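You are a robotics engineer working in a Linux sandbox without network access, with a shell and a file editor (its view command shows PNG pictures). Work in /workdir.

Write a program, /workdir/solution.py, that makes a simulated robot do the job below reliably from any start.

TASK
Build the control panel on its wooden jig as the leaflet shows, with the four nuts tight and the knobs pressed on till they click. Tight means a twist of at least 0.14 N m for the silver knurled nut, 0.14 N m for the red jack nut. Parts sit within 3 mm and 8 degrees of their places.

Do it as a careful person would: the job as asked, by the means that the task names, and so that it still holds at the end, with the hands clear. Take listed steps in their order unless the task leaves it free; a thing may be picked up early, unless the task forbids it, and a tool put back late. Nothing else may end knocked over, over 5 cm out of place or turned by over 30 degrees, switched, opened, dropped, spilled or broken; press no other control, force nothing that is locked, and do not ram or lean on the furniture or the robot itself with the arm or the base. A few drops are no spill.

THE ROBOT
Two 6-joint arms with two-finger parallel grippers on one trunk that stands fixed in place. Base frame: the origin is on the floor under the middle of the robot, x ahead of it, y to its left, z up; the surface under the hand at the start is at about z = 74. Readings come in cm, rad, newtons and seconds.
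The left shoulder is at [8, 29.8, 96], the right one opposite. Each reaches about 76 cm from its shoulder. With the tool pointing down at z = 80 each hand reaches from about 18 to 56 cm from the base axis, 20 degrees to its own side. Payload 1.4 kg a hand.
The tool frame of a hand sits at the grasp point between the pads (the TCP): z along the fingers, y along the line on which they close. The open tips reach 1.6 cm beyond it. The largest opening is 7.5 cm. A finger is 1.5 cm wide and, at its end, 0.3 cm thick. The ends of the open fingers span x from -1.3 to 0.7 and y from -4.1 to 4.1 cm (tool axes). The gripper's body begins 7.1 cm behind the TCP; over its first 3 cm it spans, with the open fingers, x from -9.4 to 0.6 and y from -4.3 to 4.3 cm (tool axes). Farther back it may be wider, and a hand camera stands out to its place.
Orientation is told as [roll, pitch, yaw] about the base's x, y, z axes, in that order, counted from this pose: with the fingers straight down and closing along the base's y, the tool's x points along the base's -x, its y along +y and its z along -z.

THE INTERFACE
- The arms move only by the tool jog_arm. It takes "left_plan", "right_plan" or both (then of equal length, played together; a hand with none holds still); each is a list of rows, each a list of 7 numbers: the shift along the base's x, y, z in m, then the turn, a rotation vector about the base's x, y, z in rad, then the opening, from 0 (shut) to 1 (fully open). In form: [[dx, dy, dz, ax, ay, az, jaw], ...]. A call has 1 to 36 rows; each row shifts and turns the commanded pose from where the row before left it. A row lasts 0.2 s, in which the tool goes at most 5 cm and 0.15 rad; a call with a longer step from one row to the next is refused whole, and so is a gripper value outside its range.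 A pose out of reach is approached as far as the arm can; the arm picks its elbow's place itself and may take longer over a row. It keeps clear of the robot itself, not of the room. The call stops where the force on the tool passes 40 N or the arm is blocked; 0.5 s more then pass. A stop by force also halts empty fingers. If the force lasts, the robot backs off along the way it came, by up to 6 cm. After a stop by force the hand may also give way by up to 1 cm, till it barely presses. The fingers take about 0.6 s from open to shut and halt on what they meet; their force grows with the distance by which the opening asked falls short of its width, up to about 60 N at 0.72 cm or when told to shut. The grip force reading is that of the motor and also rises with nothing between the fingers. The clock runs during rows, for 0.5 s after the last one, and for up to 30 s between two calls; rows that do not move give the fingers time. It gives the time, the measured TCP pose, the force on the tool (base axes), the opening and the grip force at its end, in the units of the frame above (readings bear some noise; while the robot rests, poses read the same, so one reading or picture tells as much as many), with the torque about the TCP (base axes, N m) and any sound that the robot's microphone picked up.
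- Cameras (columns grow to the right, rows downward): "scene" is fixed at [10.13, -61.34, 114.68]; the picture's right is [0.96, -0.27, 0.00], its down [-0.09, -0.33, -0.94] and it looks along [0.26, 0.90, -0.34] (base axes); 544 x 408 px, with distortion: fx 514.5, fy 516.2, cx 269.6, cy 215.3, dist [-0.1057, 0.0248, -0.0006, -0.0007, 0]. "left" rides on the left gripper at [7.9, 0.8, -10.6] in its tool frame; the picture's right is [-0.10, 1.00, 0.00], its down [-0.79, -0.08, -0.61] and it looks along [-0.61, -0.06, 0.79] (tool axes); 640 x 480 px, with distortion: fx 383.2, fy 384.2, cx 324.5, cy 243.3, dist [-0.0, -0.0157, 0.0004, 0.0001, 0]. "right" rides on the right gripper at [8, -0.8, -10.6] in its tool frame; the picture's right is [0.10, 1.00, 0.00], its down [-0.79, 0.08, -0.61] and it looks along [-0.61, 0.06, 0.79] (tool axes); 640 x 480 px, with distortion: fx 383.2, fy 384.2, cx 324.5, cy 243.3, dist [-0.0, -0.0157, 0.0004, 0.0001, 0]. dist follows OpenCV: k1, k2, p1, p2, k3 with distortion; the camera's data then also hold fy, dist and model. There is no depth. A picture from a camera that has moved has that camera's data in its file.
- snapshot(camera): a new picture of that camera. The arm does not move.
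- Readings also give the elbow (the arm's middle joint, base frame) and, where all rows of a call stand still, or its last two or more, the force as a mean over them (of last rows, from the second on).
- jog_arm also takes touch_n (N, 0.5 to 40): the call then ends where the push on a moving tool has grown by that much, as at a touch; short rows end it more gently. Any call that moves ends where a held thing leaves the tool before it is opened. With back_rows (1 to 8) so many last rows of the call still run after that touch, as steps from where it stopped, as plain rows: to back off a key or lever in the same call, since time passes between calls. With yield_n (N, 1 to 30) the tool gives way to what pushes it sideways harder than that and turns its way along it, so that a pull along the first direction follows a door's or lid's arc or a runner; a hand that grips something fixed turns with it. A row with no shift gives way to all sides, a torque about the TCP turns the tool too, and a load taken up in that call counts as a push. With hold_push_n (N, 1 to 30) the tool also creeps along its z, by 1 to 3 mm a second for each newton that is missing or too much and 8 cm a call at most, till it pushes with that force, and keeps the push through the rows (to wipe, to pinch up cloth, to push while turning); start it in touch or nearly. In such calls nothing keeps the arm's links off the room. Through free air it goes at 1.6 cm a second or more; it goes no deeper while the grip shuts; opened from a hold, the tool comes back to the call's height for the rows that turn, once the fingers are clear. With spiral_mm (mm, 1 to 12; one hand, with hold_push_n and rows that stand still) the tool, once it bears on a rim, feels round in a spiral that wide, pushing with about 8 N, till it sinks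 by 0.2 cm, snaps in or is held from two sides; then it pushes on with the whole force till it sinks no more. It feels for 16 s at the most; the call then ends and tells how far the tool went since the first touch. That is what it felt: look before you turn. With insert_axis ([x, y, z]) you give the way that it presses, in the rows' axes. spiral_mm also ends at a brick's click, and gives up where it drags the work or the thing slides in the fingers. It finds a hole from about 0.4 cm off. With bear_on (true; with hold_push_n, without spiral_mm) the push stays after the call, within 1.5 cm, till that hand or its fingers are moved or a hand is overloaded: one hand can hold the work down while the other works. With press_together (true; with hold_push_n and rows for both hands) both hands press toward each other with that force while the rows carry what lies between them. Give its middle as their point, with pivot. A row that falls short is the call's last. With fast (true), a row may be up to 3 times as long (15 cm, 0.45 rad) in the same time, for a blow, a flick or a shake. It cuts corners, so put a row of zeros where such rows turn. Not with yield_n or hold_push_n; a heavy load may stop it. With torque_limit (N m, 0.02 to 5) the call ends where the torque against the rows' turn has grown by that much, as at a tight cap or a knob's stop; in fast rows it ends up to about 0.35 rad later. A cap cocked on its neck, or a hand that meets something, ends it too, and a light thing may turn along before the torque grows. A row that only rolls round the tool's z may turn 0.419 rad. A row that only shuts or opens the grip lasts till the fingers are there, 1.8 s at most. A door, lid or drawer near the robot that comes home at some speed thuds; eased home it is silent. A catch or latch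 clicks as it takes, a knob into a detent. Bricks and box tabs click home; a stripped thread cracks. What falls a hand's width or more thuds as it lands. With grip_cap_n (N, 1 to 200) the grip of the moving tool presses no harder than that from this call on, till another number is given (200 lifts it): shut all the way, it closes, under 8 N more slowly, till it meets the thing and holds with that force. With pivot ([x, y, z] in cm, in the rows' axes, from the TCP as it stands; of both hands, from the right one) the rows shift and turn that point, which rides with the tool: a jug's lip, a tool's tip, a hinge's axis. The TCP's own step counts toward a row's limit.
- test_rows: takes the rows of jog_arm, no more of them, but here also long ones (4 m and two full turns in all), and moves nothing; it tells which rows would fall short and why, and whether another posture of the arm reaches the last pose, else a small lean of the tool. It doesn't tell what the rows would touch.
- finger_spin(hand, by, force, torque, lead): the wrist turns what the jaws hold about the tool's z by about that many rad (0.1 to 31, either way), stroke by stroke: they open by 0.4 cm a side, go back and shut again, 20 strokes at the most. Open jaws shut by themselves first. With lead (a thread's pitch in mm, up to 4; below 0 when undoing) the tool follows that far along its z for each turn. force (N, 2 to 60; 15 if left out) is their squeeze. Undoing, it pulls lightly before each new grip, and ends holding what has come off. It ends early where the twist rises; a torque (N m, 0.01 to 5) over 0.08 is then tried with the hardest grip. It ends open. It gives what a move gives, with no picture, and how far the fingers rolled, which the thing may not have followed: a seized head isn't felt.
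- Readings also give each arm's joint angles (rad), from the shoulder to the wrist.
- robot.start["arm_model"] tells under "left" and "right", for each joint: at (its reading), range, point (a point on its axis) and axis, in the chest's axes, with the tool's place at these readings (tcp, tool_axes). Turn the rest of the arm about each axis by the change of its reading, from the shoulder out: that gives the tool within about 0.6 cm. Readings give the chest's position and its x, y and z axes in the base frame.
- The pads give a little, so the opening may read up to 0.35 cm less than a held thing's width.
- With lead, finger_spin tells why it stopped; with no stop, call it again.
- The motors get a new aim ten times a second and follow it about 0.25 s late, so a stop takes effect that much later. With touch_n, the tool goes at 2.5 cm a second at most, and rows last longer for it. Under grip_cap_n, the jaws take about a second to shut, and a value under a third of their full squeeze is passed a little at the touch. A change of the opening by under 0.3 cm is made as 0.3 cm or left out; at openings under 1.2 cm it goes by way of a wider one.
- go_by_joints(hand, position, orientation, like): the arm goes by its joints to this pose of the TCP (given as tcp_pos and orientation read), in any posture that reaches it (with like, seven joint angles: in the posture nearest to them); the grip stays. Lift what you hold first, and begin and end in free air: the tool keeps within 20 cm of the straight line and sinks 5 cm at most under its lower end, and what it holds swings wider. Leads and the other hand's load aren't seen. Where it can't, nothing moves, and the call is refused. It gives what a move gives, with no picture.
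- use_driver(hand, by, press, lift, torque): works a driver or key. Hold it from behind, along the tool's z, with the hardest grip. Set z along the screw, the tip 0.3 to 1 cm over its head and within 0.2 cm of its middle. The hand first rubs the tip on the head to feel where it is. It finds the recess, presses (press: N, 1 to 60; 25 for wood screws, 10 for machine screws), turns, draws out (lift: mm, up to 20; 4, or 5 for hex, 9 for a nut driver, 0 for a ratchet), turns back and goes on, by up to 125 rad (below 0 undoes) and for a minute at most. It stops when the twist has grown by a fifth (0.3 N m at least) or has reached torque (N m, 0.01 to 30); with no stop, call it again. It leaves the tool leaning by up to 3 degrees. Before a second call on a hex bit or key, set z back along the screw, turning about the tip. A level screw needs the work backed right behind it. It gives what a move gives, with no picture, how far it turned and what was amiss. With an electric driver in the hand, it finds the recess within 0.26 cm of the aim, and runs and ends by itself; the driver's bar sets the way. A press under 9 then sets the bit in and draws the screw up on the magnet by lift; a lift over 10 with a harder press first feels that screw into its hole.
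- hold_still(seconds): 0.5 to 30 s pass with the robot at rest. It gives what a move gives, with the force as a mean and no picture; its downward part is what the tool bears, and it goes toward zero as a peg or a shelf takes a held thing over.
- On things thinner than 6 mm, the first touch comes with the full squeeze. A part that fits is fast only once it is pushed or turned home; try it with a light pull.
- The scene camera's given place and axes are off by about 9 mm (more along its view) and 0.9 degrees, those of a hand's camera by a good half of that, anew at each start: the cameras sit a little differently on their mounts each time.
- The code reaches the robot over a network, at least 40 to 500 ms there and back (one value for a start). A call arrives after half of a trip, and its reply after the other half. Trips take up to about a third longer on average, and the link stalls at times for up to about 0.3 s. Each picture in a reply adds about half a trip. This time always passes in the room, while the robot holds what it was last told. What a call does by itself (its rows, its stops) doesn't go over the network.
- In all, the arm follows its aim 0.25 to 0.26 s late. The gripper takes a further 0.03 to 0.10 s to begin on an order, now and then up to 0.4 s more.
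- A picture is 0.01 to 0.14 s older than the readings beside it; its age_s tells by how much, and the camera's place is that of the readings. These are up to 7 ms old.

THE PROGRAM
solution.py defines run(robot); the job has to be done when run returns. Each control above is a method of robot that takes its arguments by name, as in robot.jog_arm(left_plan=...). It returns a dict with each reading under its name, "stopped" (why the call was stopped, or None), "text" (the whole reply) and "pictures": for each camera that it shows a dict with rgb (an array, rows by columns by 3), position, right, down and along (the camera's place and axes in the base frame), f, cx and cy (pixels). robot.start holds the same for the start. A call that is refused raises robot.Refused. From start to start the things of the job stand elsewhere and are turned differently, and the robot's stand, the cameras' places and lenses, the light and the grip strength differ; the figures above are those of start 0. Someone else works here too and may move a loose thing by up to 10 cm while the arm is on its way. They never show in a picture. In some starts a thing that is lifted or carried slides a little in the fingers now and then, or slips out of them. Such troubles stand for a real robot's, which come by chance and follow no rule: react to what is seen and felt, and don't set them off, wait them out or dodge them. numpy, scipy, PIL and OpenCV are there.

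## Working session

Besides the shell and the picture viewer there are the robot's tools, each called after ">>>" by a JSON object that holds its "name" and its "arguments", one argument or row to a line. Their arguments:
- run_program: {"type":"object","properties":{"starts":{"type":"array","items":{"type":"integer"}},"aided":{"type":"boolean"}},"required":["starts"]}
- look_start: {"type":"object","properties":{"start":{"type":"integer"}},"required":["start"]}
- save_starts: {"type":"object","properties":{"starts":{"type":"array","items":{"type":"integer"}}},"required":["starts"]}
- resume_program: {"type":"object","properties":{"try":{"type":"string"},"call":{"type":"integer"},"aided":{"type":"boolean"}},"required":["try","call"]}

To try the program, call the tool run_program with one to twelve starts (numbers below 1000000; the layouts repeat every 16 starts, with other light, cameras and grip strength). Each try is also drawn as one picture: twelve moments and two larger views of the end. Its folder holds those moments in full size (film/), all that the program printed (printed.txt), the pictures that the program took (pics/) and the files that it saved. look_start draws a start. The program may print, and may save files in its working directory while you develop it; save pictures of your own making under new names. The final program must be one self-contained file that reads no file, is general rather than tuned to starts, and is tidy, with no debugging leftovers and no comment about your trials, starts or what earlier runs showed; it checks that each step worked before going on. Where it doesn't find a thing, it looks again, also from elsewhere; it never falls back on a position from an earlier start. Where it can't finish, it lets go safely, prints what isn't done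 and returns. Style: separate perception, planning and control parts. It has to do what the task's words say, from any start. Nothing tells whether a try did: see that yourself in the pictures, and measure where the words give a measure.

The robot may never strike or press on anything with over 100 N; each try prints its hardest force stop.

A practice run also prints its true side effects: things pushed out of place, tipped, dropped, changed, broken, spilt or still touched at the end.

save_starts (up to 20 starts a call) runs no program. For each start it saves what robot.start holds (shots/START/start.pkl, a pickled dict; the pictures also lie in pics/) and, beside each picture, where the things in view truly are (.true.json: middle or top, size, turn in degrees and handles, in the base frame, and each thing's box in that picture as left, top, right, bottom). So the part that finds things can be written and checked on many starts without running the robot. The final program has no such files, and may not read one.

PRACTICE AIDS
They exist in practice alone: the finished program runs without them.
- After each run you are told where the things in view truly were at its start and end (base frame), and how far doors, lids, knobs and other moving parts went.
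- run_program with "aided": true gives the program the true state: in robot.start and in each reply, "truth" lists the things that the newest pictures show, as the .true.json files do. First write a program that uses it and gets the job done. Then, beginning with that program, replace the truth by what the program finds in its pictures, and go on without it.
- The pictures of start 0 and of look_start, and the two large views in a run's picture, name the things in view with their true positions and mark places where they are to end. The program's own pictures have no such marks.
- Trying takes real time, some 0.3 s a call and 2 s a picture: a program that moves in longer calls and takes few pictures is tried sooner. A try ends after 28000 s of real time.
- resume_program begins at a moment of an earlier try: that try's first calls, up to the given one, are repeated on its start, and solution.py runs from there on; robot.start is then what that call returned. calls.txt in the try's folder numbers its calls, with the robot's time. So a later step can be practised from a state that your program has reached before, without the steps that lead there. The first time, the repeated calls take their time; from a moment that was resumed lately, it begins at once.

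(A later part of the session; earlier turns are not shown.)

```bash
cd /workdir; cat src/50_search.py src/55_strays.py
```

```text
# ======================================================================================
# Perception: searching the table
# ======================================================================================

CELL = 0.1
GROUND = np.stack(np.meshgrid(np.arange(-21, 21, CELL), np.arange(-28, 28, CELL), [0], indexing="ij"), -1)[:, :, 0]
MAT = np.array([(x, y, TABLE) for x in range(-16, 17) for y in range(-19, 20) if abs(x) > 5 or abs(y) > 11])
NEAR_TABLE, ANY_HEIGHT = np.array([0.2, 0.8, 1.4]), np.arange(0.2, 7, 0.62)
SIGNATURES = {VOLUME: ((1.2, 1.4, 0.7), (0.435, 2.0, 0.3)), JACK: ((0.99, 1.4, 0.5), (0.465, 2.0, 0.25), (0.272, 2.0, 0.25)),
              SILVER_NUT: ((0.85, 0.8, 0.55), (0.467, 0.8, 0.45)), RED_NUT: ((1.05, 0.8, 0.55), (0.467, 0.8, 0.45)),
              KNOB: ((1.346, 0.05, 0.45), (0.711, 2.0, 0.55))}  # rings: radius, height, weight


def edge_field(view, grid):
    """On a grid of points: cosine and sine of twice the edges' direction, faded out where there is no edge."""
    pixels = view.pixels(grid)
    image = view.sample(view.shades, pixels)
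    dy, dx = cv2.Sobel(image, -1, 1, 0), cv2.Sobel(image, -1, 0, 1)
    scale = view.sees(pixels) / ((dx * dx + dy * dy).sum(-1) + 0.5)
    return [(part.sum(-1) * scale).astype(np.float32) for part in (dx * dx - dy * dy, 2 * dx * dy)]


class Overhead:
    """A view seen from straight above, level by level, as the way its edges run."""

    def __init__(self, view):
        self.view, self.levels = view, {}

    def level(self, height):
        if height not in self.levels:
            self.levels[height] = edge_field(self.view, GROUND + [0, 0, TABLE + height])
        return self.levels[height]

    def ring(self, radius, height):
        """For each cell, how clearly a ring shows around it, from -1 to 1."""
        span = int(radius / CELL) + 3
        x, y = np.mgrid[-span:span + 1, -span:span + 1] * CELL
        band, angle = np.exp(-0.5 * ((np.hypot(x, y) - radius) / 0.05) ** 2), 2 * np.arctan2(y, x)
        return sum(cv2.filter2D(part, -1, (band * wave / band.sum()).astype(np.float32))
                   for part, wave in zip(self.level(height), (np.cos(angle), np.sin(angle))))


def clearness(view, points, covers, around=1.0):
    """How well the view shows things at these places, from 0 to 1."""
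    eye = view.eye[:3, 3]
    seen = np.mean([view.sees(view.pixels(points + around * np.array(side))) for side in
                    ((1, 0, 0), (-1, 0, 0), (0, 1, 0), (0, -1, 0))], 0) ** 3
    away = norm(eye - points)
    steep = np.clip((eye[2] - points[:, 2]) / away, 0, 1)
    return seen * ~hidden(points, eye, covers, 0.2) * steep ** 3 * np.minimum(26 / away, 1) ** 2


def fused(views, maps, covers, height):
    """The mean of the views' maps, each counted by how well it shows the place."""
    coarse = GROUND[2::5, 2::5] + [0, 0, TABLE + height]
    weights = [cv2.resize(clearness(view, coarse.reshape(-1, 3), covers).reshape(coarse.shape[:2]),
                          GROUND.shape[1::-1]) for view in views]
    slop = np.ones((3, 3), np.uint8)
    return [sum(weight * cv2.dilate(one, slop) for weight, one in zip(weights, column)) / (sum(weights) + 0.15)
            for column in zip(*maps)]


def peaks(score, least, apart):
    """Cells at which the score is highest, best first."""
    score = score.copy()
    while score.max() > least:
        cell = np.unravel_index(score.argmax(), score.shape)
        yield cell
        cv2.circle(score, (int(cell[1]), int(cell[0])), int(apart / CELL), 0, -1)


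def turned_to_tab(kind, frame, views):
    """The pose, turned about the part's axis till its tab best explains the edges around it."""
    if not kind.has_tab:
        return frame
    edges = (TIPPED_EDGES if lean(frame) > TIPPED else FIXED_EDGES)[kind]
    tab = edges[edges.groups == TAB_EDGE]
    yaws = np.radians(np.arange(0, 360, 5))
    turns = np.swapaxes(turn_about(2, yaws), 1, 2)
    points, directions = (tab.points @ turns).reshape(-1, 3), (tab.directions @ turns).reshape(-1, 3)
    edges, total, count = Edges(points, directions, np.full(len(points), ANY_STEP), None), 0, 8
    for view in views:
        eye = inverse(frame) @ view.eye
        pixels, normals = view.project(edges, eye)
        seen = view.sees(pixels) & ~kind.solids[0].blocks(points, eye[:3, 3], 0.05)
        strength = np.minimum(view.search(pixels, normals, edges.looks, 2)[1], 70)
        total, count = total + (strength * seen).reshape(len(yaws), -1).sum(1), count + seen.reshape(len(yaws), -1).sum(1)
    return frame @ upright((0, 0, 0), yaws[np.argmax(total / count)])


def tint(kind, frame, view):
    """How much redder and how much bluer than the mat a part's broadest face is, as logarithms."""
    face = arc((0, 0), (kind.rings[1][0] + 0.46) / 2, z=kind.rings[1][1])
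    face = face[~hidden(face, carry(inverse(frame), view.eye[:3, 3]), [Thing(kind)], -0.02)]
    mat = view.pixels(MAT)
    if view.sees(mat).sum() < 20 or not len(face):
        return np.zeros(2)
    colours = [np.median(view.sample(view.rgb, pixels[None])[0], 0) + 10
               for pixels in (view.pixels(carry(frame, face)), mat[view.sees(mat)])]
    red, green, blue = np.log(colours[0] / colours[1])
    return np.array([red - green, blue - red])


def clearest(views, points, covers, most):
    """The views that show these places best."""
    marks = np.array([clearness(view, points, covers).mean() for view in views])
    return [views[k] for k in np.argsort(-marks)[:most] if marks[k] > max(0.3 * marks.max(), 0.01)]


def measure_part(kind, place, views, covers, doubt=0.2):
    """Fits an upright part to each view. Gives its mean pose and the share of its edges that were found."""
    frame = turned_to_tab(kind, upright(place), views)
    information = spread(doubt, doubt, 0.02, 0.003, 0.003, 0.08 if kind.has_tab else 0.001)
    fits = [fit_part(kind, frame, [view], information, (4, 3, 2), covers) for view in views]
    trust = [fit.share() ** 4 * (3 if view.on_jig else 1) + 1e-6 for fit, view in zip(fits, views)]
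    values = np.average([fit.values for fit in fits], 0, trust) * [1, 1, 0, 0, 0, 1]
    return frame @ twist(values), np.mean([fit.share() for fit in fits])


def name_part(place, kinds, views, covers):
    """The part that stands at a place, if one does."""
    views = clearest(views, place[None] + [0, 0, 0.8], covers, 3)
    if not views:
        return None
    kind, frame, share = max(((kind, *measure_part(kind, place, views, covers)) for kind in kinds), key=lambda one: one[2])
    if share < 0.53:
        return None
    if kind is not KNOB:
        red, blue = np.mean([tint(kind, frame, view) for view in views], 0)
        if (kind is RED_NUT) != (red > 0.45):
            return None
        if kind is VOLUME and blue > 0.12:
            kind = TONE
    return Thing(kind, frame)


def measure_plate(frames, views, covers, reaches=(12, 7, 4, 3, 2)):
    """The best fit of the plate, begun from each of these poses."""
    return max((fit_part(PLATE, frame, views, spread(0.5, 0.5, 0.5, 0.12, 0.2, 0.08), reaches, covers) for frame in frames),
               key=Fit.share)


def likely_plate(holes, heights, place, yaw):
    """The height and pitch at which a plate near this place best explains the maps of holes, as a pose."""
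    pitches = turn_about(0, np.radians([0, 8, -8, 16, -16, 24, -24]))
    frames = np.array([upright(place + (TABLE + z) * UP, yaw) @ pose(pitch) for pitch in pitches for z in heights])
    spots = PLATE_HOLES @ np.swapaxes(frames[:, :3, :3], 1, 2) + frames[:, None, :3, 3]
    cells = np.clip(np.round((spots - GROUND[0, 0])[..., :2] / CELL), 0, np.array(GROUND.shape[:2]) - 1).astype(int)
    gaps = np.abs(spots[..., 2:] - TABLE - heights)
    scores = holes[gaps.argmin(-1), cells[..., 0], cells[..., 1]] * (gaps.min(-1) < 0.5)
    return frames[np.argmax(scores.mean(1) - 0.2 * lean(frames))]


def find_plate(views, covers, heights):
    """The plate, found by its row of holes; they may be at any of these heights over the table."""
    maps = [[overhead.ring(0.51, z) for z in heights] for overhead in map(Overhead, views)]
    holes = np.array([cv2.dilate(level.astype(np.float32), np.ones((3, 3), np.uint8))
                      for level in fused(views, maps, covers, np.mean(heights))])
    anywhere = holes.max(0)
    best, yaws, fits = np.zeros(anywhere.shape), np.zeros(anywhere.shape), []
    for yaw in np.radians(np.arange(-90, 90, 1.5)):
        row = sum(cv2.warpAffine(anywhere, np.array([[1, 0, -dy], [0, 1, -dx]]), anywhere.shape[::-1])
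                  for dx, dy, _ in carry(upright((0, 0, 0), yaw), PLATE_HOLES) / CELL) / 4
        yaws[row > best], best = yaw, np.maximum(row, best)
    for cell in islice(peaks(best, 0.2, 2.0), 2 + len(heights) // 2):
        frame = likely_plate(holes, heights, GROUND[cell], yaws[cell])
        fits.append(measure_plate([frame @ upright((0, 0, 0), end) @ pose(turn_about(1, roll))
                                   for end in (0, np.pi) for roll in (0, 0.3, -0.3)],
                                  clearest(views, carry(frame, PLATE_HOLES), covers, 4), covers))
        if fits[-1].share() > 0.9:
            break
    fit = max(fits, key=Fit.share, default=None)
    return Thing(PLATE, settled(PLATE, fit.frame)) if fit and fit.share() > 0.5 else None


def search_table(views, covers):
    """The parts that stand on the table in the views."""
    maps = [[sum(weight * overhead.ring(radius, z) for radius, z, weight in rings) for rings in SIGNATURES.values()]
            for overhead in map(Overhead, views)]
    scores, found = np.array(fused(views, maps, covers, 0.8)), []
    for cell in peaks(scores.max(0), 0.2, 1.3):
        place, own = GROUND[cell] + [0, 0, TABLE], scores[:, cell[0], cell[1]]
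        if all(thing.distance(place[None] + [0, 0, 0.3])[0] > 0.5 for thing in found + covers):
            kinds = [kind for kind, score in zip(SIGNATURES, own) if score > 0.6 * own.max()]
            part = name_part(place, kinds, views, covers + found)
            found += [part] if part else []
    return found


# ======================================================================================
# Perception: closer looks
# ======================================================================================

FAINT = 25.0  # the contrast that will do for an edge in the hand's shadow


def settled(kind, frame):
    """A measured pose, made exact if the thing rests flat on the table, and never sunk into it."""
    heights = carry(frame, [(x, y, 0) for x in (-1.8, 1.8) for y in (-7, 7)])[:, 2] if kind is PLATE else frame[2, 3:]
    heights = heights - lying(kind, TABLE * UP, 0)[2, 3]
    if heights.max() < 0.3:
        return lying(kind, np.r_[frame[:2, 3], TABLE], heading(frame))
    return shift(z=max(0.0, -heights.min())) @ frame


def measure_again(thing, view, covers):
    """The best fit of a loose thing near where it was last seen."""
    if thing.is_stray:
        return fit_stray(thing.kind, thing.frame, [view], covers, 0.5)
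    if thing.kind is PLATE:
        information = spread(0.3, 0.3, 0.08, 0.02, 0.05, 0.04)
    else:
        information = spread(0.3, 0.3, 0.04, 0.003, 0.003, 0.06 if thing.kind.has_tab else 0.001)
    return max((fit_part(thing.kind, thing.frame, [view], information, reaches, covers, FAINT)
                for reaches in ((6, 4, 3, 2), (14, 8, 5, 3, 2))), key=Fit.share)


def measure_held(kind, held, view, covers):
    """The best fit of a thing between the fingers; the pads leave it free only in their own plane."""
    axes = np.kron(np.eye(2), turn_about(2, np.arctan2(-held[1, 0], held[1, 1])))

    def fit_from(start, doubt, reaches):
        information = spread(0.15 * doubt, 0.04, 0.06 * doubt, 0.01 + 0.03 * (kind is PLATE), 0.03 * doubt,
                             0.08 if kind.has_tab or kind is PLATE else 0.001)
        fits = [fit_part(kind, start @ upright((0, 0, 0), yaw), [view], axes @ information @ axes.T, reaches, covers, FAINT)
                for yaw in ((0, -0.14, 0.14, -0.28, 0.28) if kind.has_tab else (0,))]
        marks = [fit.matched[fit.groups == TAB_EDGE].sum() - 0.55 * (fit.groups == TAB_EDGE).sum() for fit in fits]
        return fits[np.argmax(marks)] if max(marks) > max(marks[0], 0) + 4 else fits[0]

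    unmoved = fit_from(view.tool @ held, 1, (5, 3, 2, 2))
    if unmoved.share() > 0.72:
        return unmoved
    slides = (0, 0.35, -0.35, 0.7, -0.7) + (1.1, -1.1, 1.5, -1.5) * (kind is PLATE)
    slid = max((fit_from(view.tool @ shift(x=x) @ held, 3, (10, 6, 3, 2, 2)) for x in slides), key=Fit.share)
    return slid if slid.share() > unmoved.share() + 0.12 else unmoved


def measure_seated(kind, seat, view, covers, heights=(0.0,)):
    """The best fit of a thing at its seat or, by one of these heights, above it."""
    information = spread(0.06, 0.06, 0.15, 0.03, 0.03, 0.05 if kind.has_tab or kind is PLATE else 0.001)
    return max((fit_part(kind, shift(z=z) @ seat, [view], information, (5, 3, 2, 2), covers) for z in heights), key=Fit.share)


# ======================================================================================
# Perception: parts that have fallen, and lie anywhere and anyhow
# ======================================================================================

STEP = 0.15
AXES = np.array([(np.sqrt(1 - z * z) * np.cos(2.39996 * k), np.sqrt(1 - z * z) * np.sin(2.39996 * k), z)
                 for k, z in enumerate(np.linspace(0.999, -0.999, 300))])
EVERYWHERE = np.array([(x, y, TABLE + z) for x in range(-16, 17, 4) for y in range(-24, 25, 4) for z in (2, 6)])
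CUBE = np.stack(np.meshgrid(*[np.arange(-1.95, 2, STEP)] * 2, np.arange(-1.9, 2, 0.2)), -1).reshape(-1, 3)


def about_middle(kind, place, axis):
    """The pose of a part that has its middle at this place and its axis this way."""
    return pose(turn_to(axis), place) @ shift(*-kind.middle)


def girth(kind):
    """The least and the greatest distance from a part's middle to what it rests on."""
    return min(kind.height / 2, kind.radius), np.hypot(kind.height / 2, kind.solids[0].radius)


@cache
def stencils(kind):
    """A part's outline as an edge field, seen along z, for each of the AXES.

    Edges along and across the part's axis are kept apart, so that a straight line can't pass for a part.
    """
    span = int(girth(kind)[1] / STEP) + 2
    cells, fields = np.arange(-span, span + 1) * STEP, []
    for axis in AXES:
        frame = about_middle(kind, (0, 0, 0), axis)
        edges = part_edges(kind, frame, 21 * UP, tipped=True)
        edges = edges[edges.groups != TAB_EDGE]
        points, ways = carry(frame, edges.points), edges.directions @ frame[:2, :3].T
        rows, columns = (np.maximum(1 - np.abs(cells - one[:, None] * 21 / (21 - points[:, 2:])) / STEP, 0) for one in points.T[:2])
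        angles = 2 * np.arctan2(ways[:, 1], ways[:, 0])
        weights = norm(ways) * (np.outer([1, -1], np.cos(angles - 2 * np.arctan2(axis[1], axis[0]))) > 0)
        weights /= weights.sum(1, keepdims=True) + 5
        fields.append(np.einsum("hp,cp,pi,pj->hcij", weights, [-np.cos(angles), -np.sin(angles)], rows, columns, optimize=True))
    return np.array(fields, np.float32)


def stencil_scores(kind, view, places):
    """For each of some close-lying places and each of the AXES, how well the part's outline shows there."""
    middle = places.mean(0)
    away = norm(view.eye[:3, 3] - middle)
    axes = turn_to((view.eye[:3, 3] - middle) / away)
    local = (places - middle) @ axes
    cells = np.round(local[:, :2] * away / (away - local[:, 2:]) / STEP).astype(int)
    size = stencils(kind).shape[-1]
    lines = [(np.arange(3 * (low - size // 2), 3 * (high + size // 2 + 1)) - 1) * STEP / 3
             for low, high in zip(cells.min(0), cells.max(0))]
    grid = middle + np.stack(np.meshgrid(*lines, indexing="ij"), -1) @ axes[:, :2].T
    field = np.array([cv2.resize(part, None, fx=1 / 3, fy=1 / 3, interpolation=cv2.INTER_AREA) for part in edge_field(view, grid)])
    field = np.array([cv2.GaussianBlur(part, (3, 3), 0.55) for part in field])
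    used, index = np.unique(cells - cells.min(0), axis=0, return_inverse=True)
    patches = np.lib.stride_tricks.sliding_window_view(field, (2, size, size))[0, used[:, 0], used[:, 1]]
    scores = patches.reshape(len(used), -1) @ stencils(kind).reshape(2 * len(AXES), -1).T
    scores = np.minimum(scores[:, ::2], scores[:, 1::2])
    return scores[:, (AXES @ axes @ AXES.T).argmax(1)][index.ravel()]


def may_rest(kind, places, things):
    """Whether a part could have its middle at these places, lying on the table or on other things."""
    (least, most), gap = girth(kind), places[:, 2] - TABLE
    free, borne = gap > least - 0.25, gap < most + 0.2
    for thing in things:
        if norm(places[0, :2] - thing.place[:2]) < thing.kind.extent + 9:
            local = carry(inverse(thing.frame), places)
            for solid in thing.kind.solids:
                gap = solid.distance(local)
                borne |= gap < most + 0.2
                if solid.radius > 0.5 or thing.kind is REST:
                    free &= gap > least - 0.25 - POCKET_DEPTH * (thing.kind is JIG)
    return free & borne


def unexplained(view, things):
    """The view with the edges of the jig and of known parts blanked out."""
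    eye, outline = view.eye[:3, 3], JIG_EDGES[JIG_EDGES.groups == OUTLINE]
    jig = JIG_EDGES + replace(outline, points=outline.points + TABLE * UP)
    known = [(np.eye(4), jig[~hidden(jig.points, eye, things, -0.05)])]
    known += [(thing.frame, part_edges(thing.kind, thing.frame, eye, [other for other in things if other is not thing]))
              for thing in things if thing.kind in KIT]
    view = copy(view)
    view.free = view.free.copy()
    for frame, edges in known:
        ends = view.pixels(carry(frame, edges.points[:, None] + [[-0.15], [0.15]] * edges.directions[:, None]))
        cv2.polylines(view.free, list(np.round(ends).astype(np.int32)), False, 0, 3)
    return view


def stray_guesses(kind, centre, views, covers, most=1):
    """Scores and poses for a part within 2 cm of this centre, the best first and no two alike."""
    places = centre + CUBE
    places = places[may_rest(kind, places, [thing for thing in covers if thing.kind is not SHELF])]
    if not len(places):
        return []
    views = clearest(views, places[::len(places) // 20 + 1], covers, 4)
    if not views:
        return []
    weights = [np.sqrt(clearness(view, places, covers))[:, None] for view in views]
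    scores = sum(weight * stencil_scores(kind, view, places) for weight, view in zip(weights, views)) / (sum(weights) + 0.4)
    guesses = []
    for _ in range(most):
        place, axis = np.unravel_index(scores.argmax(), scores.shape)
        guesses.append((scores[place, axis], about_middle(kind, places[place], AXES[axis])))
        scores[np.ix_(norm(places - places[place]) < 1.2, AXES @ AXES[axis] > 0.8)] = -1
    return guesses


def stray_spots(kind, views, covers, last_touch, in_vain):
    """The places where a fallen part of this kind most likely is, the best first."""
    views = [unexplained(view, covers) for view in views]
    guesses = [guess for centre in EVERYWHERE for guess in stray_guesses(kind, centre, views, covers)]
    places = np.array([carry(frame, kind.middle) for _, frame in guesses]).reshape(-1, 3)
    costs = 0.0015 * norm(places - last_touch) - [score for score, _ in guesses]
    costs += 0.05 * sum(norm(places - place) < 1.5 for place in in_vain)
    return places[best_apart(places, costs, 5, 2.0)]


def fit_stray(kind, frame, views, covers, doubt=1.0):
    """Fits a part that may lie anyhow; the prior is about its middle."""
    middle = shift(*kind.middle)
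    information = spread([0.2 * doubt] * 3, [0.15 * doubt] * 2, 0.1 * doubt if kind.has_tab else 0.001)
    return fit_edges(views, lambda view, now, _: part_edges(kind, now, view.eye[:3, 3], covers),
                     lambda six: frame @ middle @ twist(six) @ inverse(middle), information, (5, 4, 3, 2), strong=FAINT)


def is_resting(kind, frame, things):
    """Whether a part at this pose touches the table or other things, and isn't sunk into any."""
    points = carry(frame, rims(kind))
    gaps = [points[:, 2].min() - TABLE] + [thing.distance(points).min() for thing in things]
    give = [0.35] + [0.35 + POCKET_DEPTH * (thing.kind is JIG) for thing in things]
    return min(gaps) < 0.5 + 0.3 * kind.has_tab and min(np.add(gaps, give)) > 0


def evidence(kind, frame, view, covers):
    """How much of a part's outline shows clearly, in cm, counted in the direction in which it is least."""
    edges, eye = part_edges(kind, frame, view.eye[:3, 3], covers), inverse(frame) @ view.eye
    pixels, normals = view.project(edges, eye)
    seen = view.sees(pixels)
    if not seen.any():
        return 0.0
    spots = pixels[:, None] + np.linspace(-1.5, 1.5, 5)[:, None] * normals[:, None]
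    across, lengthwise = (norm(view.sample(view.shades, spots + way[:, None]) - view.sample(view.shades, spots - way[:, None])) ** 2
                          for way in (1.5 * normals, 1.5 * normals[:, ::-1] * [1, -1]))
    clear = ((across - lengthwise) / (across + lengthwise + 0.02)).max(1)
    lengths = 0.17 * norm(np.cross(edges.directions, unit(eye[:3, 3] - edges.points)))
    return np.linalg.eigvalsh(normals.T @ (normals * ((2 * clear - 0.8) * lengths * seen)[:, None]))[0]


def measure_stray(kind, place, views, covers, top=UP):
    """The evidence for a fallen part near this place, and the part if that is enough.

    A nut looks much the same either way round, so its top is taken to face more or less toward `top`.
    """
    views, options = clearest(views, place[None], covers, 4), [(0, 0.0, None)]
    rests = [unexplained(view, covers) for view in views]
    for _, frame in stray_guesses(kind, place, rests, covers, 6):
        fit = fit_stray(kind, turned_to_tab(kind, frame, views), views, covers)
        frame = turned_over(kind, fit.frame) if kind in NUTS and fit.frame[:3, 2] @ top < 0 else fit.frame
        shown = np.mean([evidence(kind, frame, view, covers) for view in rests])
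        if shown > 0.45 and is_resting(kind, frame, covers):
            stands = lean(frame) < 0.15 and frame[2, 3] < TABLE + 0.3
            options.append((fit.matched.sum() + 5 * len(views) * shown, shown, Thing(kind, settled(kind, frame) if stands else frame)))
    return max(options, key=lambda option: option[0])[1:]
```

```bash
cd /workdir; cat src/60_planning.py src/65_grips.py
```

```text
# ======================================================================================
# Planning: room, ways and viewpoints
# ======================================================================================

LEAFLET_FOOT, LEAFLET_LEAN = 18.5, 0.49
NEIGHBOURS = Kind("neighbouring work", (Solid(0, TABLE, 0.6, (9.5, 10), (0.5, -36.3)),
                                        Solid(0, TABLE, 8.0, (25, 10), (0, 44))))
SHELF = Kind("robot's shelf", (Solid(0, 79.5, 86.0, (16.5, 60)),))
CLUTTER = Kind("whatever may have fallen on the jig", (Solid(2.0, TABLE, 4.5, tuple(JIG_HALF - 1)),))
TRAVEL_HEIGHT, TALLEST = 1.8, 10.5
TRAVEL_BEND = 0.5  # with a straighter elbow, the arm follows poorly
YAWS = np.radians(np.arange(-180, 180, 10))


def hand_spheres(opening):
    """The hand as spheres (x, y, z, radius) in the tool's frame, padded more the farther from the tips."""
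    spheres = [(8.6, 0, -11.6, 3.2), (-4.4, 0, -16.6, 5.5)]
    spheres += [(x, y, z, 0.6) for x in np.linspace(-9.4, 0.6, 5) for y in (-4.3, 0, 4.3) for z in (-7.1, -10.1)]
    for z in (1.6, 1.15, 0.6, 0.0, -0.8, -1.8, -3.2, -5.0):
        back, thick = finger_section(z)
        spheres += [(x, side * (opening / 2 + y), z, 0.04 * (TIP - z)) for side in (1, -1) for y in (0, thick)
                    for x in np.linspace(back, FINGER_FRONT, 3 + int(-back))]
    return np.array(spheres)


# What the robot keeps clear of itself, at the pose that it reads: camera, body and the open hand's outline.
GUARDED = np.array([(8.0, 0, -10.7), (-4.4, 0, -8.5)]
                   + [(-9.5, y, z) for y in (-5.7, 5.7) for z in (-4.5, -7, -10)]
                   + [(x, y * side, z) for side in (1, -1) for end in ((4.0, TIP), (4.3, -11))
                      for y, z in np.linspace((6.2, -5.2), end, 8) for x in (FINGER_FRONT, finger_section(z)[0])])


def guard_room(linkage, q):
    """How far the hand is from where the robot would stop it: at its shelf, or at its own upper arm."""
    tools, places = linkage.forward(q)
    points = GUARDED @ np.swapaxes(tools[:, :3, :3], 1, 2) + tools[:, None, :3, 3]
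    to_shelf = SHELF.solids[0].distance(points)
    lumps, upper_arm = points[:, :2] - places[:, None, 0], (places[:, 1] - places[:, 0])[:, None]
    part = np.clip((lumps * upper_arm).sum(-1, keepdims=True) / UPPER_ARM ** 2, 0, 1)
    to_arm = norm(lumps - part * upper_arm) - [8.4, 13.8]
    return np.min([to_shelf.min(1), to_shelf[:, 0] - 3.2, to_arm.min(1)], 0)


def thing_spheres(kind, held):
    """A held thing's outline as spheres in the tool's frame."""
    points = FIXED_EDGES[kind].points[::3]
    return np.c_[carry(held, points), np.zeros(len(points))]


class Bench:
    """What is known to be on the table."""

    def __init__(self):
        self.jig, self.rest = Thing(JIG), Thing(REST)
        self.fixed = [self.jig, self.rest, Thing(NEIGHBOURS)]
        self.shelf = Thing(SHELF)
        self.loose, self.fitted, self.unseen = [], [], []
        self.surveyed = False
        self.whim, self.chance = 0.0, np.random.default_rng(0)

    def varied(self, costs):
        """Costs with some chance in them, so that a new attempt differs from the one before."""
        return costs + self.whim * self.chance.random(np.shape(costs))

    def things(self, but=()):
        return [thing for thing in self.fixed + self.loose + self.fitted if thing not in but]

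    def missing(self):
        """The kinds of the parts that aren't accounted for, one entry a part."""
        return list((Counter(KIT) - Counter(thing.kind for thing in self.loose + self.fitted)).elements())

    def forget(self):
        self.loose, self.unseen, self.surveyed = [], [Thing(CLUTTER)], False

    def room(self, tools, spheres, but=(), enough=1.2):
        """For each tool pose, the least gap between the spheres and anything else; below 0 if they meet."""
        points = spheres[:, :3] @ np.swapaxes(tools[:, :3, :3], 1, 2) + tools[:, None, :3, 3]
        radii, height = np.broadcast_to(spheres[:, 3], points.shape[:2]), points[..., 2] - TABLE
        gaps = (LEAFLET_FOOT - points[..., 0]) * np.cos(LEAFLET_LEAN) + height * np.sin(LEAFLET_LEAN)
        gaps = np.minimum(gaps, self.shelf.distance(points)) - radii
        gaps[height - radii < -0.06] = -1
        low = height - radii < TALLEST + enough
        points, radii, low_gaps = points[low], radii[low], gaps[low]
        for thing in self.things(but) + self.unseen:
            near = np.abs(points[:, 1] - thing.place[1]) < thing.kind.extent + radii + enough
            near[near] = np.abs(points[near, 0] - thing.place[0]) < thing.kind.extent + radii[near] + enough
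            low_gaps[near] = np.minimum(low_gaps[near], thing.distance(points[near]) - radii[near])
        gaps[low] = low_gaps
        return np.minimum(gaps.min(1), enough)


def raised(tool, spheres, height):
    """Tool poses, lifted if need be till the spheres are above the height."""
    lowest = (tool[..., 2, :3] @ spheres[:, :3].T - spheres[:, 3]).min(-1) + tool[..., 2, 3]
    return pose(place=np.maximum(height - lowest, 0)[..., None] * UP) @ tool


def eased(linkage, start, end, step=3.8):
    """Joint rows from start to end that begin and finish gently."""
    for count in range(1, 200):
        part = np.linspace(0, 1, count + 1)
        way = start + (end - start) * (part - 0.12 * np.sin(2 * np.pi * part))[:, None]
        poses = linkage.forward(way)[0]
        steps = untwist(inverse(poses[:-1]) @ poses[1:])
        if norm(steps[:, :3]).max() < min(step, 0.8 * count) and norm(steps[:, 3:]).max() < 0.135:
            return way[1:]


def free_room(bench, arm, q, spheres, but=()):
    """The room at each of these joint readings; below 0 also where the arm can't or won't go there."""
    room = np.minimum(guard_room(arm.linkage, q) + 0.3, bench.room(arm.calibration.forward(q)[0], spheres, but))
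    return np.where(((q > JOINT_LOW) & (q < JOINT_HIGH)).all(1), room, -1)


def plan_way(bench, arm, goal, spheres, but=()):
    """Joint rows up, across and down to the goal, as low as leaves room; None if there is no way."""
    calibration, ends = arm.calibration, np.array([arm.q, arm.joints_for(goal[None])[0]])
    need, (low, high) = np.minimum(0.6, free_room(bench, arm, ends, spheres, but) - 0.1), calibration.limits
    for detour in (0, 1, 2):
        for height in TRAVEL_HEIGHT + np.array([0, 1.2, 2.4, 3.4, 5, 8]):
            tops = [raised(tool, spheres, height) for tool in (arm.tool, goal)]
            if detour:
                outward = [shift(x=np.clip(-4 - top[0, 3], -3 * detour, 3 * detour)) @ top for top in tops]
                tops = [tops[0], outward[0], outward[1], tops[1]]
            corners = np.clip(calibration.backward(np.array(tops), 0.0, TRAVEL_BEND), low + 0.03, high - 0.03)
            across = np.vstack([np.linspace(a, b, 2 + int(25 * np.abs(b - a).max())) for a, b in zip(corners, corners[1:])])
            gone = np.abs(across[:, None] - ends).max(-1)
            if (free_room(bench, arm, across, spheres, but) > np.minimum(0.6, (need + gone).min(1))).all():
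                corners = [ends[0], *corners, ends[1]]
                return np.vstack([eased(arm.linkage, a, b) for k, (a, b) in enumerate(zip(corners, corners[1:]))
                                  if k == len(corners) - 2 or np.abs(b - a).max() > 0.003])
    return None


def behind_shelf(bench, eyes, place):
    """For each place of the camera, whether the robot's shelf hides this place from it."""
    sight = place + np.linspace(0, 1, 20)[:, None] * (eyes[..., None, :] - place)
    return bench.shelf.distance(sight).min(-1) < 0.4


def viewpoints(bench, arm, target, distance):
    """Tool poses from which the camera has the target clear of the fingers, and what speaks against each."""
    yaws, tilts = (grid.ravel() for grid in np.meshgrid(YAWS, np.radians(np.arange(-10, 36, 5))))
    axes = hand_turn(yaws, tilts)
    eyes = target - distance * axes @ [-0.39, 0, 0.92]
    tools = pose(axes, eyes - axes @ arm.linkage.mount[:3, 3])
    q = arm.calibration.backward(tools)
    good = (arm.calibration.slack(q) > 0.05) & (tools[:, 2, 3] > TRAVEL_HEIGHT + 2)
    good[good] = free_room(bench, arm, q[good], hand_spheres(FULL_OPENING)) > 1.0
    costs = 2 * tilts + 0.25 * np.abs(q[:, 5]) + np.abs(q[:, 4] - np.pi / 2)
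    for nearer, weight in ((0, 3), (0.8, 1.5), (3, 0.4), (5.5, 0.4)):
        costs[good] += weight * behind_shelf(bench, eyes[good], target - [nearer, 0, 0])
    return tools[good], costs[good]


# ======================================================================================
# Planning: grips, transfers and strokes
# ======================================================================================

TILTS = np.radians(np.arange(-35, 46, 5))
TIP_HEIGHTS = {VOLUME: 0.7, TONE: 0.7, JACK: 0.7, SILVER_NUT: 0.1, RED_NUT: 0.1, KNOB: 0.55}
LIFT = 4.5
FIRST_STROKE = 8  # steps of YAWS


@dataclass
class Grips:
    """Tool poses in a thing's frame; those in one column differ only by the thing's symmetry."""
    poses: np.ndarray
    costs: np.ndarray
    width: float
    opening: float
    least_room: float = 0.1
    depths: tuple = (0.0,)  # how much lower to reach, try by try


@dataclass
class Transfer:
    """How a thing gets from where it is to its goal in one grip."""
    cost: float
    arm: object
    grips: Grips
    grip: np.ndarray  # the tool's pose in the thing's frame
    way_out: np.ndarray
    goal: np.ndarray = None
    final: bool = False


def round_grips(yaws, tilts, height, back=0.0):
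    """Tool poses about an upright thing's axis, the lowest corner of the tips at this height."""
    yaws, tilts = np.broadcast_arrays(yaws, tilts)
    axes, x = hand_turn(yaws, tilts), np.minimum(0.5 * tilts - 0.05 + back, FINGER_FRONT)
    corner = np.maximum((FINGER_FRONT - x) * np.sin(tilts), (FINGER_BACK[0][0] - x) * np.sin(tilts))
    return pose(axes, (height + corner)[..., None] * UP - x[..., None] * axes[..., 0] - TIP * axes[..., 2])


def tilt_costs(tilts):
    return 2.5 * tilts ** 2 + 0.6 * np.maximum(-tilts, 0)


def edge_grips(frame, least_depth):
    """Pinches across the plate, reaching as far below its top as the table or the jig lets them."""
    grips, costs = [], []
    for y, wanted, yaw in product((0.3, -1.1, 1.1, -2.2, 2.2), (0.6, 0.4), (np.pi / 2, -np.pi / 2)):
        tips = carry(frame, [(x, y + side, 0) for x in (-2.6, -1.8, 1.8, 2.6) for side in (-0.5, 0.5)])
        floor = np.where(JIG.solids[0].beside(tips) < 0.3, 0, TABLE)
        depth = np.clip((tips[:, 2] - floor).min(), least_depth, wanted)
        for tilt in np.radians([0, 10, 20, -10] if depth > 0.5 else [0]):
            grips.append(shift(y=y, z=-depth) @ round_grips(yaw, tilt, 0))
            costs.append(0.12 * abs(y - 0.3) + 2 * abs(tilt) + 0.6 - depth)
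    return Grips(np.array([grips]), np.array(costs), PLATE.width, PLATE.width + 1.0, depths=(0.05, 0.2))


def hole_grips():
    """Pinches of the plate with a corner of each fingertip in one of two neighbouring holes."""
    grips, costs = [], []
    for y, yaw, tilt in product((0, 4.4, -4.4), (0, np.pi), np.radians([16, 20, 27, 35, 45, 55, -18, -23, -28, -35])):
        corner = FINGER_FRONT if tilt > 0 else FINGER_BACK[0][0]
        spot = upright((0, y, -PLATE_THICKNESS), yaw) @ shift(x=-0.15 * np.sign(tilt) * np.cos(2 * tilt))
        grips.append(spot @ pose(hand_turn(0, tilt)) @ shift(-corner, 0, -TIP))
        costs.append(0.3 * abs(y) + 3 * max(0.45 - abs(tilt), 0) + 0.1 * (tilt < 0))
    return Grips(np.array([grips]), np.array(costs), 3.6, 4.4 - FINGER_THICKNESS[0][0], depths=(0.15, 0.35))


def part_grips(kind, back=0.0, higher=0.0):
    """Grips round an upright part; `back` moves it toward the fingers' front edge."""
    poses, costs = round_grips(YAWS[:, None], TILTS, TIP_HEIGHTS[kind] + higher, back), tilt_costs(TILTS)
    if kind.has_tab:
        tab_hidden = 0.35 * np.minimum(1 - np.cos(YAWS[:, None]), 1)
        poses, costs = poses.reshape(1, -1, 4, 4), (costs + tab_hidden).ravel()
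    return Grips(poses, costs, kind.width, kind.width + 1.2)


def relay_grips(kind):
    """Grips that are good enough to move a part to a better place, the surest first."""
    yield part_grips(kind)
    for back, higher in ((0, 0.1), (0.3, 0.2), (0.7, 0.3)):
        yield replace(part_grips(kind, back, higher), opening=kind.width + 0.7, least_room=0.0)


def pinches_itself(kind, grips, width):
    """For each grip, whether the closing fingers would meet the part elsewhere than at this width."""
    back = inverse(grips)
    x, y, z = np.moveaxis(TIPPED_EDGES[kind].points @ np.swapaxes(back[:, :3, :3], 1, 2) + back[:, None, :3, 3], -1, 0)
    within = (x > finger_section(z)[0] - 0.15) & (x < FINGER_FRONT + 0.15) & (z < TIP + 0.15)
    return (within & (np.abs(y) > width / 2 + 0.03)).any(1)


def stray_grips(part):
    """Pinches across the broad bodies of a part that lies anyhow; those are best in which it can be stood up."""
    for solid in (solid for solid in part.kind.solids if solid.radius > 0.8):
        leeway = max((solid.high - solid.low) / 2 - 0.4, 0)
        yaws, tilts, aside, past = np.array(list(product(YAWS, YAWS, {0, leeway, -leeway}, (0.45, 0.28, 0.15)))).T
        axes = hand_turn(yaws, tilts)
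        grips = pose(axes, np.outer((solid.low + solid.high) / 2 + aside, UP) - (TIP - past)[:, None] * axes[..., 2])
        _, rolled, steep = (part.frame[2, :3] @ axes).T
        costs = (2.5 * np.abs(tilts - np.clip(tilts, TILTS[0], TILTS[-1])) + 0.4 * np.abs(tilts) + 1.5 * (0.45 - past)
                 + np.abs(aside) + 1.5 * np.abs(rolled) + (1 + steep) + 0.4 * (solid.high - solid.low < 0.5))
        good = (steep < -0.68) & (np.abs(rolled) < 0.6)
        good[good] = ~pinches_itself(part.kind, grips[good], 2 * solid.radius)
        for gap, extra in ((1.2, 0), (0.6, 0.5)):
            yield Grips(grips[good], costs[good] + extra, 2 * solid.radius, 2 * solid.radius + gap, 0.0)


def visit_costs(bench, arm, tools, opening, but, way_out, least_room=0.1):
    """What speaks against coming down to these tool poses; infinite where arm or hand don't fit."""
    stops = pose(place=np.array([0, 0.2, 0.5, 1])[:, None] * np.asarray(way_out)[..., None, :]) @ tools[..., None, :, :]
    q = arm.calibration.backward(stops)
    slack = arm.calibration.slack(q).min(-1)
    room, good = np.full(slack.shape, -1.0), slack > 0.03
    if good.any():
        room[good] = free_room(bench, arm, q[good].reshape(-1, 6), hand_spheres(opening), but).reshape(-1, 4).min(1)
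    costs = (0.04 / np.clip(slack, 0.03, 0.4) + 0.25 / np.clip(room, 0.1, 1.0)
             + 0.3 * np.abs(q[..., 0, 4] - np.pi / 2) + 0.05 * np.abs(q[..., 0, 5]))
    return np.where(room > least_room, costs, np.inf)


def worst_on_stroke(costs, steps):
    """For each yaw (the first axis), the worst cost met on a clockwise stroke from there."""
    return np.max([np.roll(costs, k, 0) for k in range(steps + 1)], 0)


def plan_transfer(bench, arms, thing, start, grips, goal, touched=()):
    """The best way to take a thing from start to goal, or None.

    A final goal comes with the things that the tips may touch there.
    """
    costs, picks, plans = bench.varied(grips.costs), start @ grips.poses, []
    slanted = picks[..., :3, 2] * LIFT / np.minimum(picks[..., 2:3, 2], -0.5)
    beneath = touched if start[2, 3] > -1 else ()
    for arm in arms:
        puts = visit_costs(bench, arm, goal @ grips.poses, grips.opening, [thing, *touched], 3 * UP)
        if thing.kind in NUTS and touched:
            puts = worst_on_stroke(puts, FIRST_STROKE)
        for way_out, extra in ((np.broadcast_to(LIFT * UP, slanted.shape), 0), (slanted, 0.3)):
            takes = visit_costs(bench, arm, picks, grips.opening, [thing, *beneath], way_out, grips.least_room)
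            eyes = way_out + (picks @ arm.linkage.mount)[..., :3, 3]
            takes += 0.8 * behind_shelf(bench, eyes, start[:3, 3] - [0.5, 0, 0])
            total = takes.min(0) + puts.min(0) + costs + extra
            k = total.argmin()
            take, put = takes[:, k].argmin(), puts[:, k].argmin()
            plans.append(Transfer(total[k], arm, grips, grips.poses[take, k], way_out[take, k],
                                  goal @ grips.poses[put, k] @ inverse(grips.poses[take, k]), bool(touched)))
            if total[k] < 2:
                break
    best = min(plans, key=lambda plan: plan.cost)
    return best if np.isfinite(best.cost) else None


def plan_strokes(bench, arms, kind, seat, touched):
    """The arm, its grip at the start of a stroke and the stroke's length, for turning a nut down."""
    grips, choices = round_grips(YAWS[:, None], TILTS, 0.22), []
    for arm in arms:
        costs = visit_costs(bench, arm, seat @ grips, kind.width + 1.0, touched, 2.5 * UP) + bench.varied(tilt_costs(TILTS))
        for steps in range(5, 20):
            total = worst_on_stroke(costs, steps) + 18 / steps
            start = np.unravel_index(total.argmin(), total.shape)
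            choices.append((total[start], arm, grips[start], steps * (YAWS[1] - YAWS[0])))
    best = min(choices, key=lambda choice: choice[0])
    return best[1:] if np.isfinite(best[0]) else None


def best_apart(places, costs, most, apart=4.0):
    """The indices of the cheapest places that aren't close to each other."""
    chosen, costs = [], costs.copy()
    while len(chosen) < most and np.isfinite(costs).any():
        chosen.append(costs.argmin())
        costs[norm(places - places[chosen[-1]]) < apart] = np.inf
    return chosen


def free_spots(bench, but):
    """Places on the table with room around them and within easy reach, the best first."""
    spots = np.array([(x, y, TABLE) for x in range(-16, 14) for y in range(-20, 21)], float)
    room = np.min([thing.distance(spots + 0.3 * UP) for thing in bench.things(but)], 0)
    ahead, beside, _ = carry(inverse(bench.shelf.frame), spots).T
    costs = 0.6 * np.maximum(4.5 - room, 0) + 0.1 * np.maximum(np.abs(ahead - 37) - 3, 0) + 0.02 * np.abs(beside)
    return spots[best_apart(spots, np.where((room > 2.8) & (ahead > 25), costs, np.inf), 6)]


def blind_spots(bench, views, covers):
    """Places on the table that the views show poorly, the worst first."""
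    spots = np.array([(x, y, TABLE + 0.8) for x in range(-18, 19) for y in range(-24, 25)], float)
    shown = sum(clearness(view, spots, covers) for view in views)
    wanted = (shown < 0.6) & (bench.jig.distance(spots) > 0.8) & (carry(inverse(bench.shelf.frame), spots)[:, 0] > 16)
    return spots[best_apart(spots, np.where(wanted, shown + 0.01 * norm(spots), np.inf), 7, 8.0)]


def plate_spots(bench, but):
    """Poses for the plate to lie in: those on its rest, and those where the mat has most room."""
    outline = thing_spheres(PLATE, shift(z=0.3))
    on_rest = [lying(PLATE, REST_TOP + (x, 0, 0), yaw) for yaw in (0, np.pi) for x in (0, 0.9, 1.5)]
    on_rest = [frame for frame in on_rest if bench.room(frame[None], outline, [*but, bench.rest])[0] > 0.3]
    x, y, yaw = np.array(list(product(range(-15, 14), range(-16, 17, 2), np.radians(np.arange(-90, 91, 30))))).T
    frames = lying(PLATE, np.c_[x, y, np.full(len(x), TABLE)], yaw)
    fingers = np.array([(side * 2.6, 0, 0.9, 1.0) for side in (1, -1)])
    room = bench.room(frames, np.vstack([outline[::3], fingers]), but, 2.5)
    ahead = carry(inverse(bench.shelf.frame), frames[:, :3, 3])[:, 0]
    costs = 0.1 * np.maximum(np.abs(ahead - 40) - 5, 0) + 0.3 * np.abs(yaw) + 0.03 * np.abs(y) - room
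    return on_rest, frames[best_apart(frames[:, :3, 3], np.where(room > 0.5, costs, np.inf), 10)]


def plan_plate(bench, arms, plate, goal, touched):
    """The plate's next move. It is best taken by its edges where it lies raised, and gets there by its holes."""
    def by_edges(start, least_depth):
        return plan_transfer(bench, arms, plate, start, edge_grips(start, least_depth), goal, touched)

    def by_holes(spots, least_depth):
        plans = [(plan_transfer(bench, arms, plate, plate.frame, hole_grips(), spot), by_edges(spot, least_depth))
                 for spot in spots if norm(spot[:3, 3] - plate.place) > 0.5]
        plans = [(relay.cost + onward.cost, relay) for relay, onward in plans if relay and onward]
        return min(plans, key=lambda plan: plan[0])[1] if plans else None

    on_rest, on_mat = plate_spots(bench, [plate])
    return (by_edges(plate.frame, 0.4) or by_holes(on_rest, 0.4)
            or by_edges(plate.frame, PLATE_THICKNESS) or by_holes(on_mat, PLATE_THICKNESS))


def plan_relay(bench, arms, part):
    """A transfer to a place from which the part is easy to take, or None."""
    kind, spots = part.kind, free_spots(bench, [part])[:3]
    goals = [lying(kind, spot, yaw) for yaw in ((0, 1, -1, 2, -2, 3) if kind.has_tab else (0,)) for spot in spots
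             if norm(spot - part.place) > 2]
    for grips in relay_grips(kind):
        if any(np.isfinite(visit_costs(bench, arm, part.frame @ grips.poses, grips.opening, [part], 0.1 * UP,
                                       grips.least_room)).any() for arm in arms):
            for goal in goals:
                plan = plan_transfer(bench, arms, part, part.frame, grips, goal)
                if plan:
                    return plan
    return None


def plan_fetch(bench, arms, things, goal, touched, fussy):
    """Which of these like things to take next, and how. If fussy, a poor grip is bettered by a relay."""
    if things[0].kind is PLATE:
        return things[0], plan_plate(bench, arms, things[0], goal, touched)
    options = []
    for part in things:
        plan = plan_transfer(bench, arms, part, part.frame, part_grips(part.kind), goal, touched)
        options.append((plan.cost if plan else np.inf, part, plan))
        if options[-1][0] < 1.5:
            break
    for cost, part, plan in sorted(options, key=lambda option: option[0]):
        if cost > (2.0 + bench.whim if fussy else 99):
            plan = plan_relay(bench, arms, part) or plan
        if plan:
            return part, plan
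    return things[0], None


def plan_rescue(bench, arms, part):
    """How to take up a stray part, or None."""
    options = [(np.inf, None)]
    for grips, arm in product(stray_grips(part), arms):
        costs = bench.varied(grips.costs) + visit_costs(bench, arm, part.frame @ grips.poses, grips.opening, [part],
                                                        LIFT * UP, grips.least_room)
        options += [(cost, Transfer(cost, arm, grips, grip, LIFT * UP)) for cost, grip in zip(costs, grips.poses)]
    return min(options, key=lambda option: option[0])[1]


def stood_up(kind, held, spot):
    """Poses in which the hand can hold a round part on a spot of the table."""
    frames = pose(hand_turn(YAWS[:, None], TILTS).reshape(-1, 3, 3) @ held[:3, :3])
    lowest = (frames[:, 2, :3] @ rims(kind).T).min(1)
    frames[:, :3, 3] = spot - frames[:, :3, :3] @ kind.middle * [1, 1, 0] - np.outer(lowest, UP)
    return frames


def plan_put_down(bench, arm, kind, held, opening):
    """Where the thing in the hand can be put down in the grip that it has, as upright as may be; or None."""
    if kind is PLATE:
        frames = np.array([frame for frames in plate_spots(bench, ()) for frame in frames]).reshape(-1, 4, 4)
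        costs = 2.0 * np.arange(len(frames))
    else:
        frames = np.array([stood_up(kind, held, spot) for spot in free_spots(bench, ())]).reshape(-1, 4, 4)
        costs = 5 * lean(frames) + np.linspace(0, 0.6, len(frames)) + 0.1 * np.abs(heading(frames))
    tools = raised(frames @ inverse(held), hand_spheres(opening), TABLE)
    costs += visit_costs(bench, arm, tools, opening, (), 3 * UP)
    return frames[costs.argmin()] if np.isfinite(costs).any() else None
```

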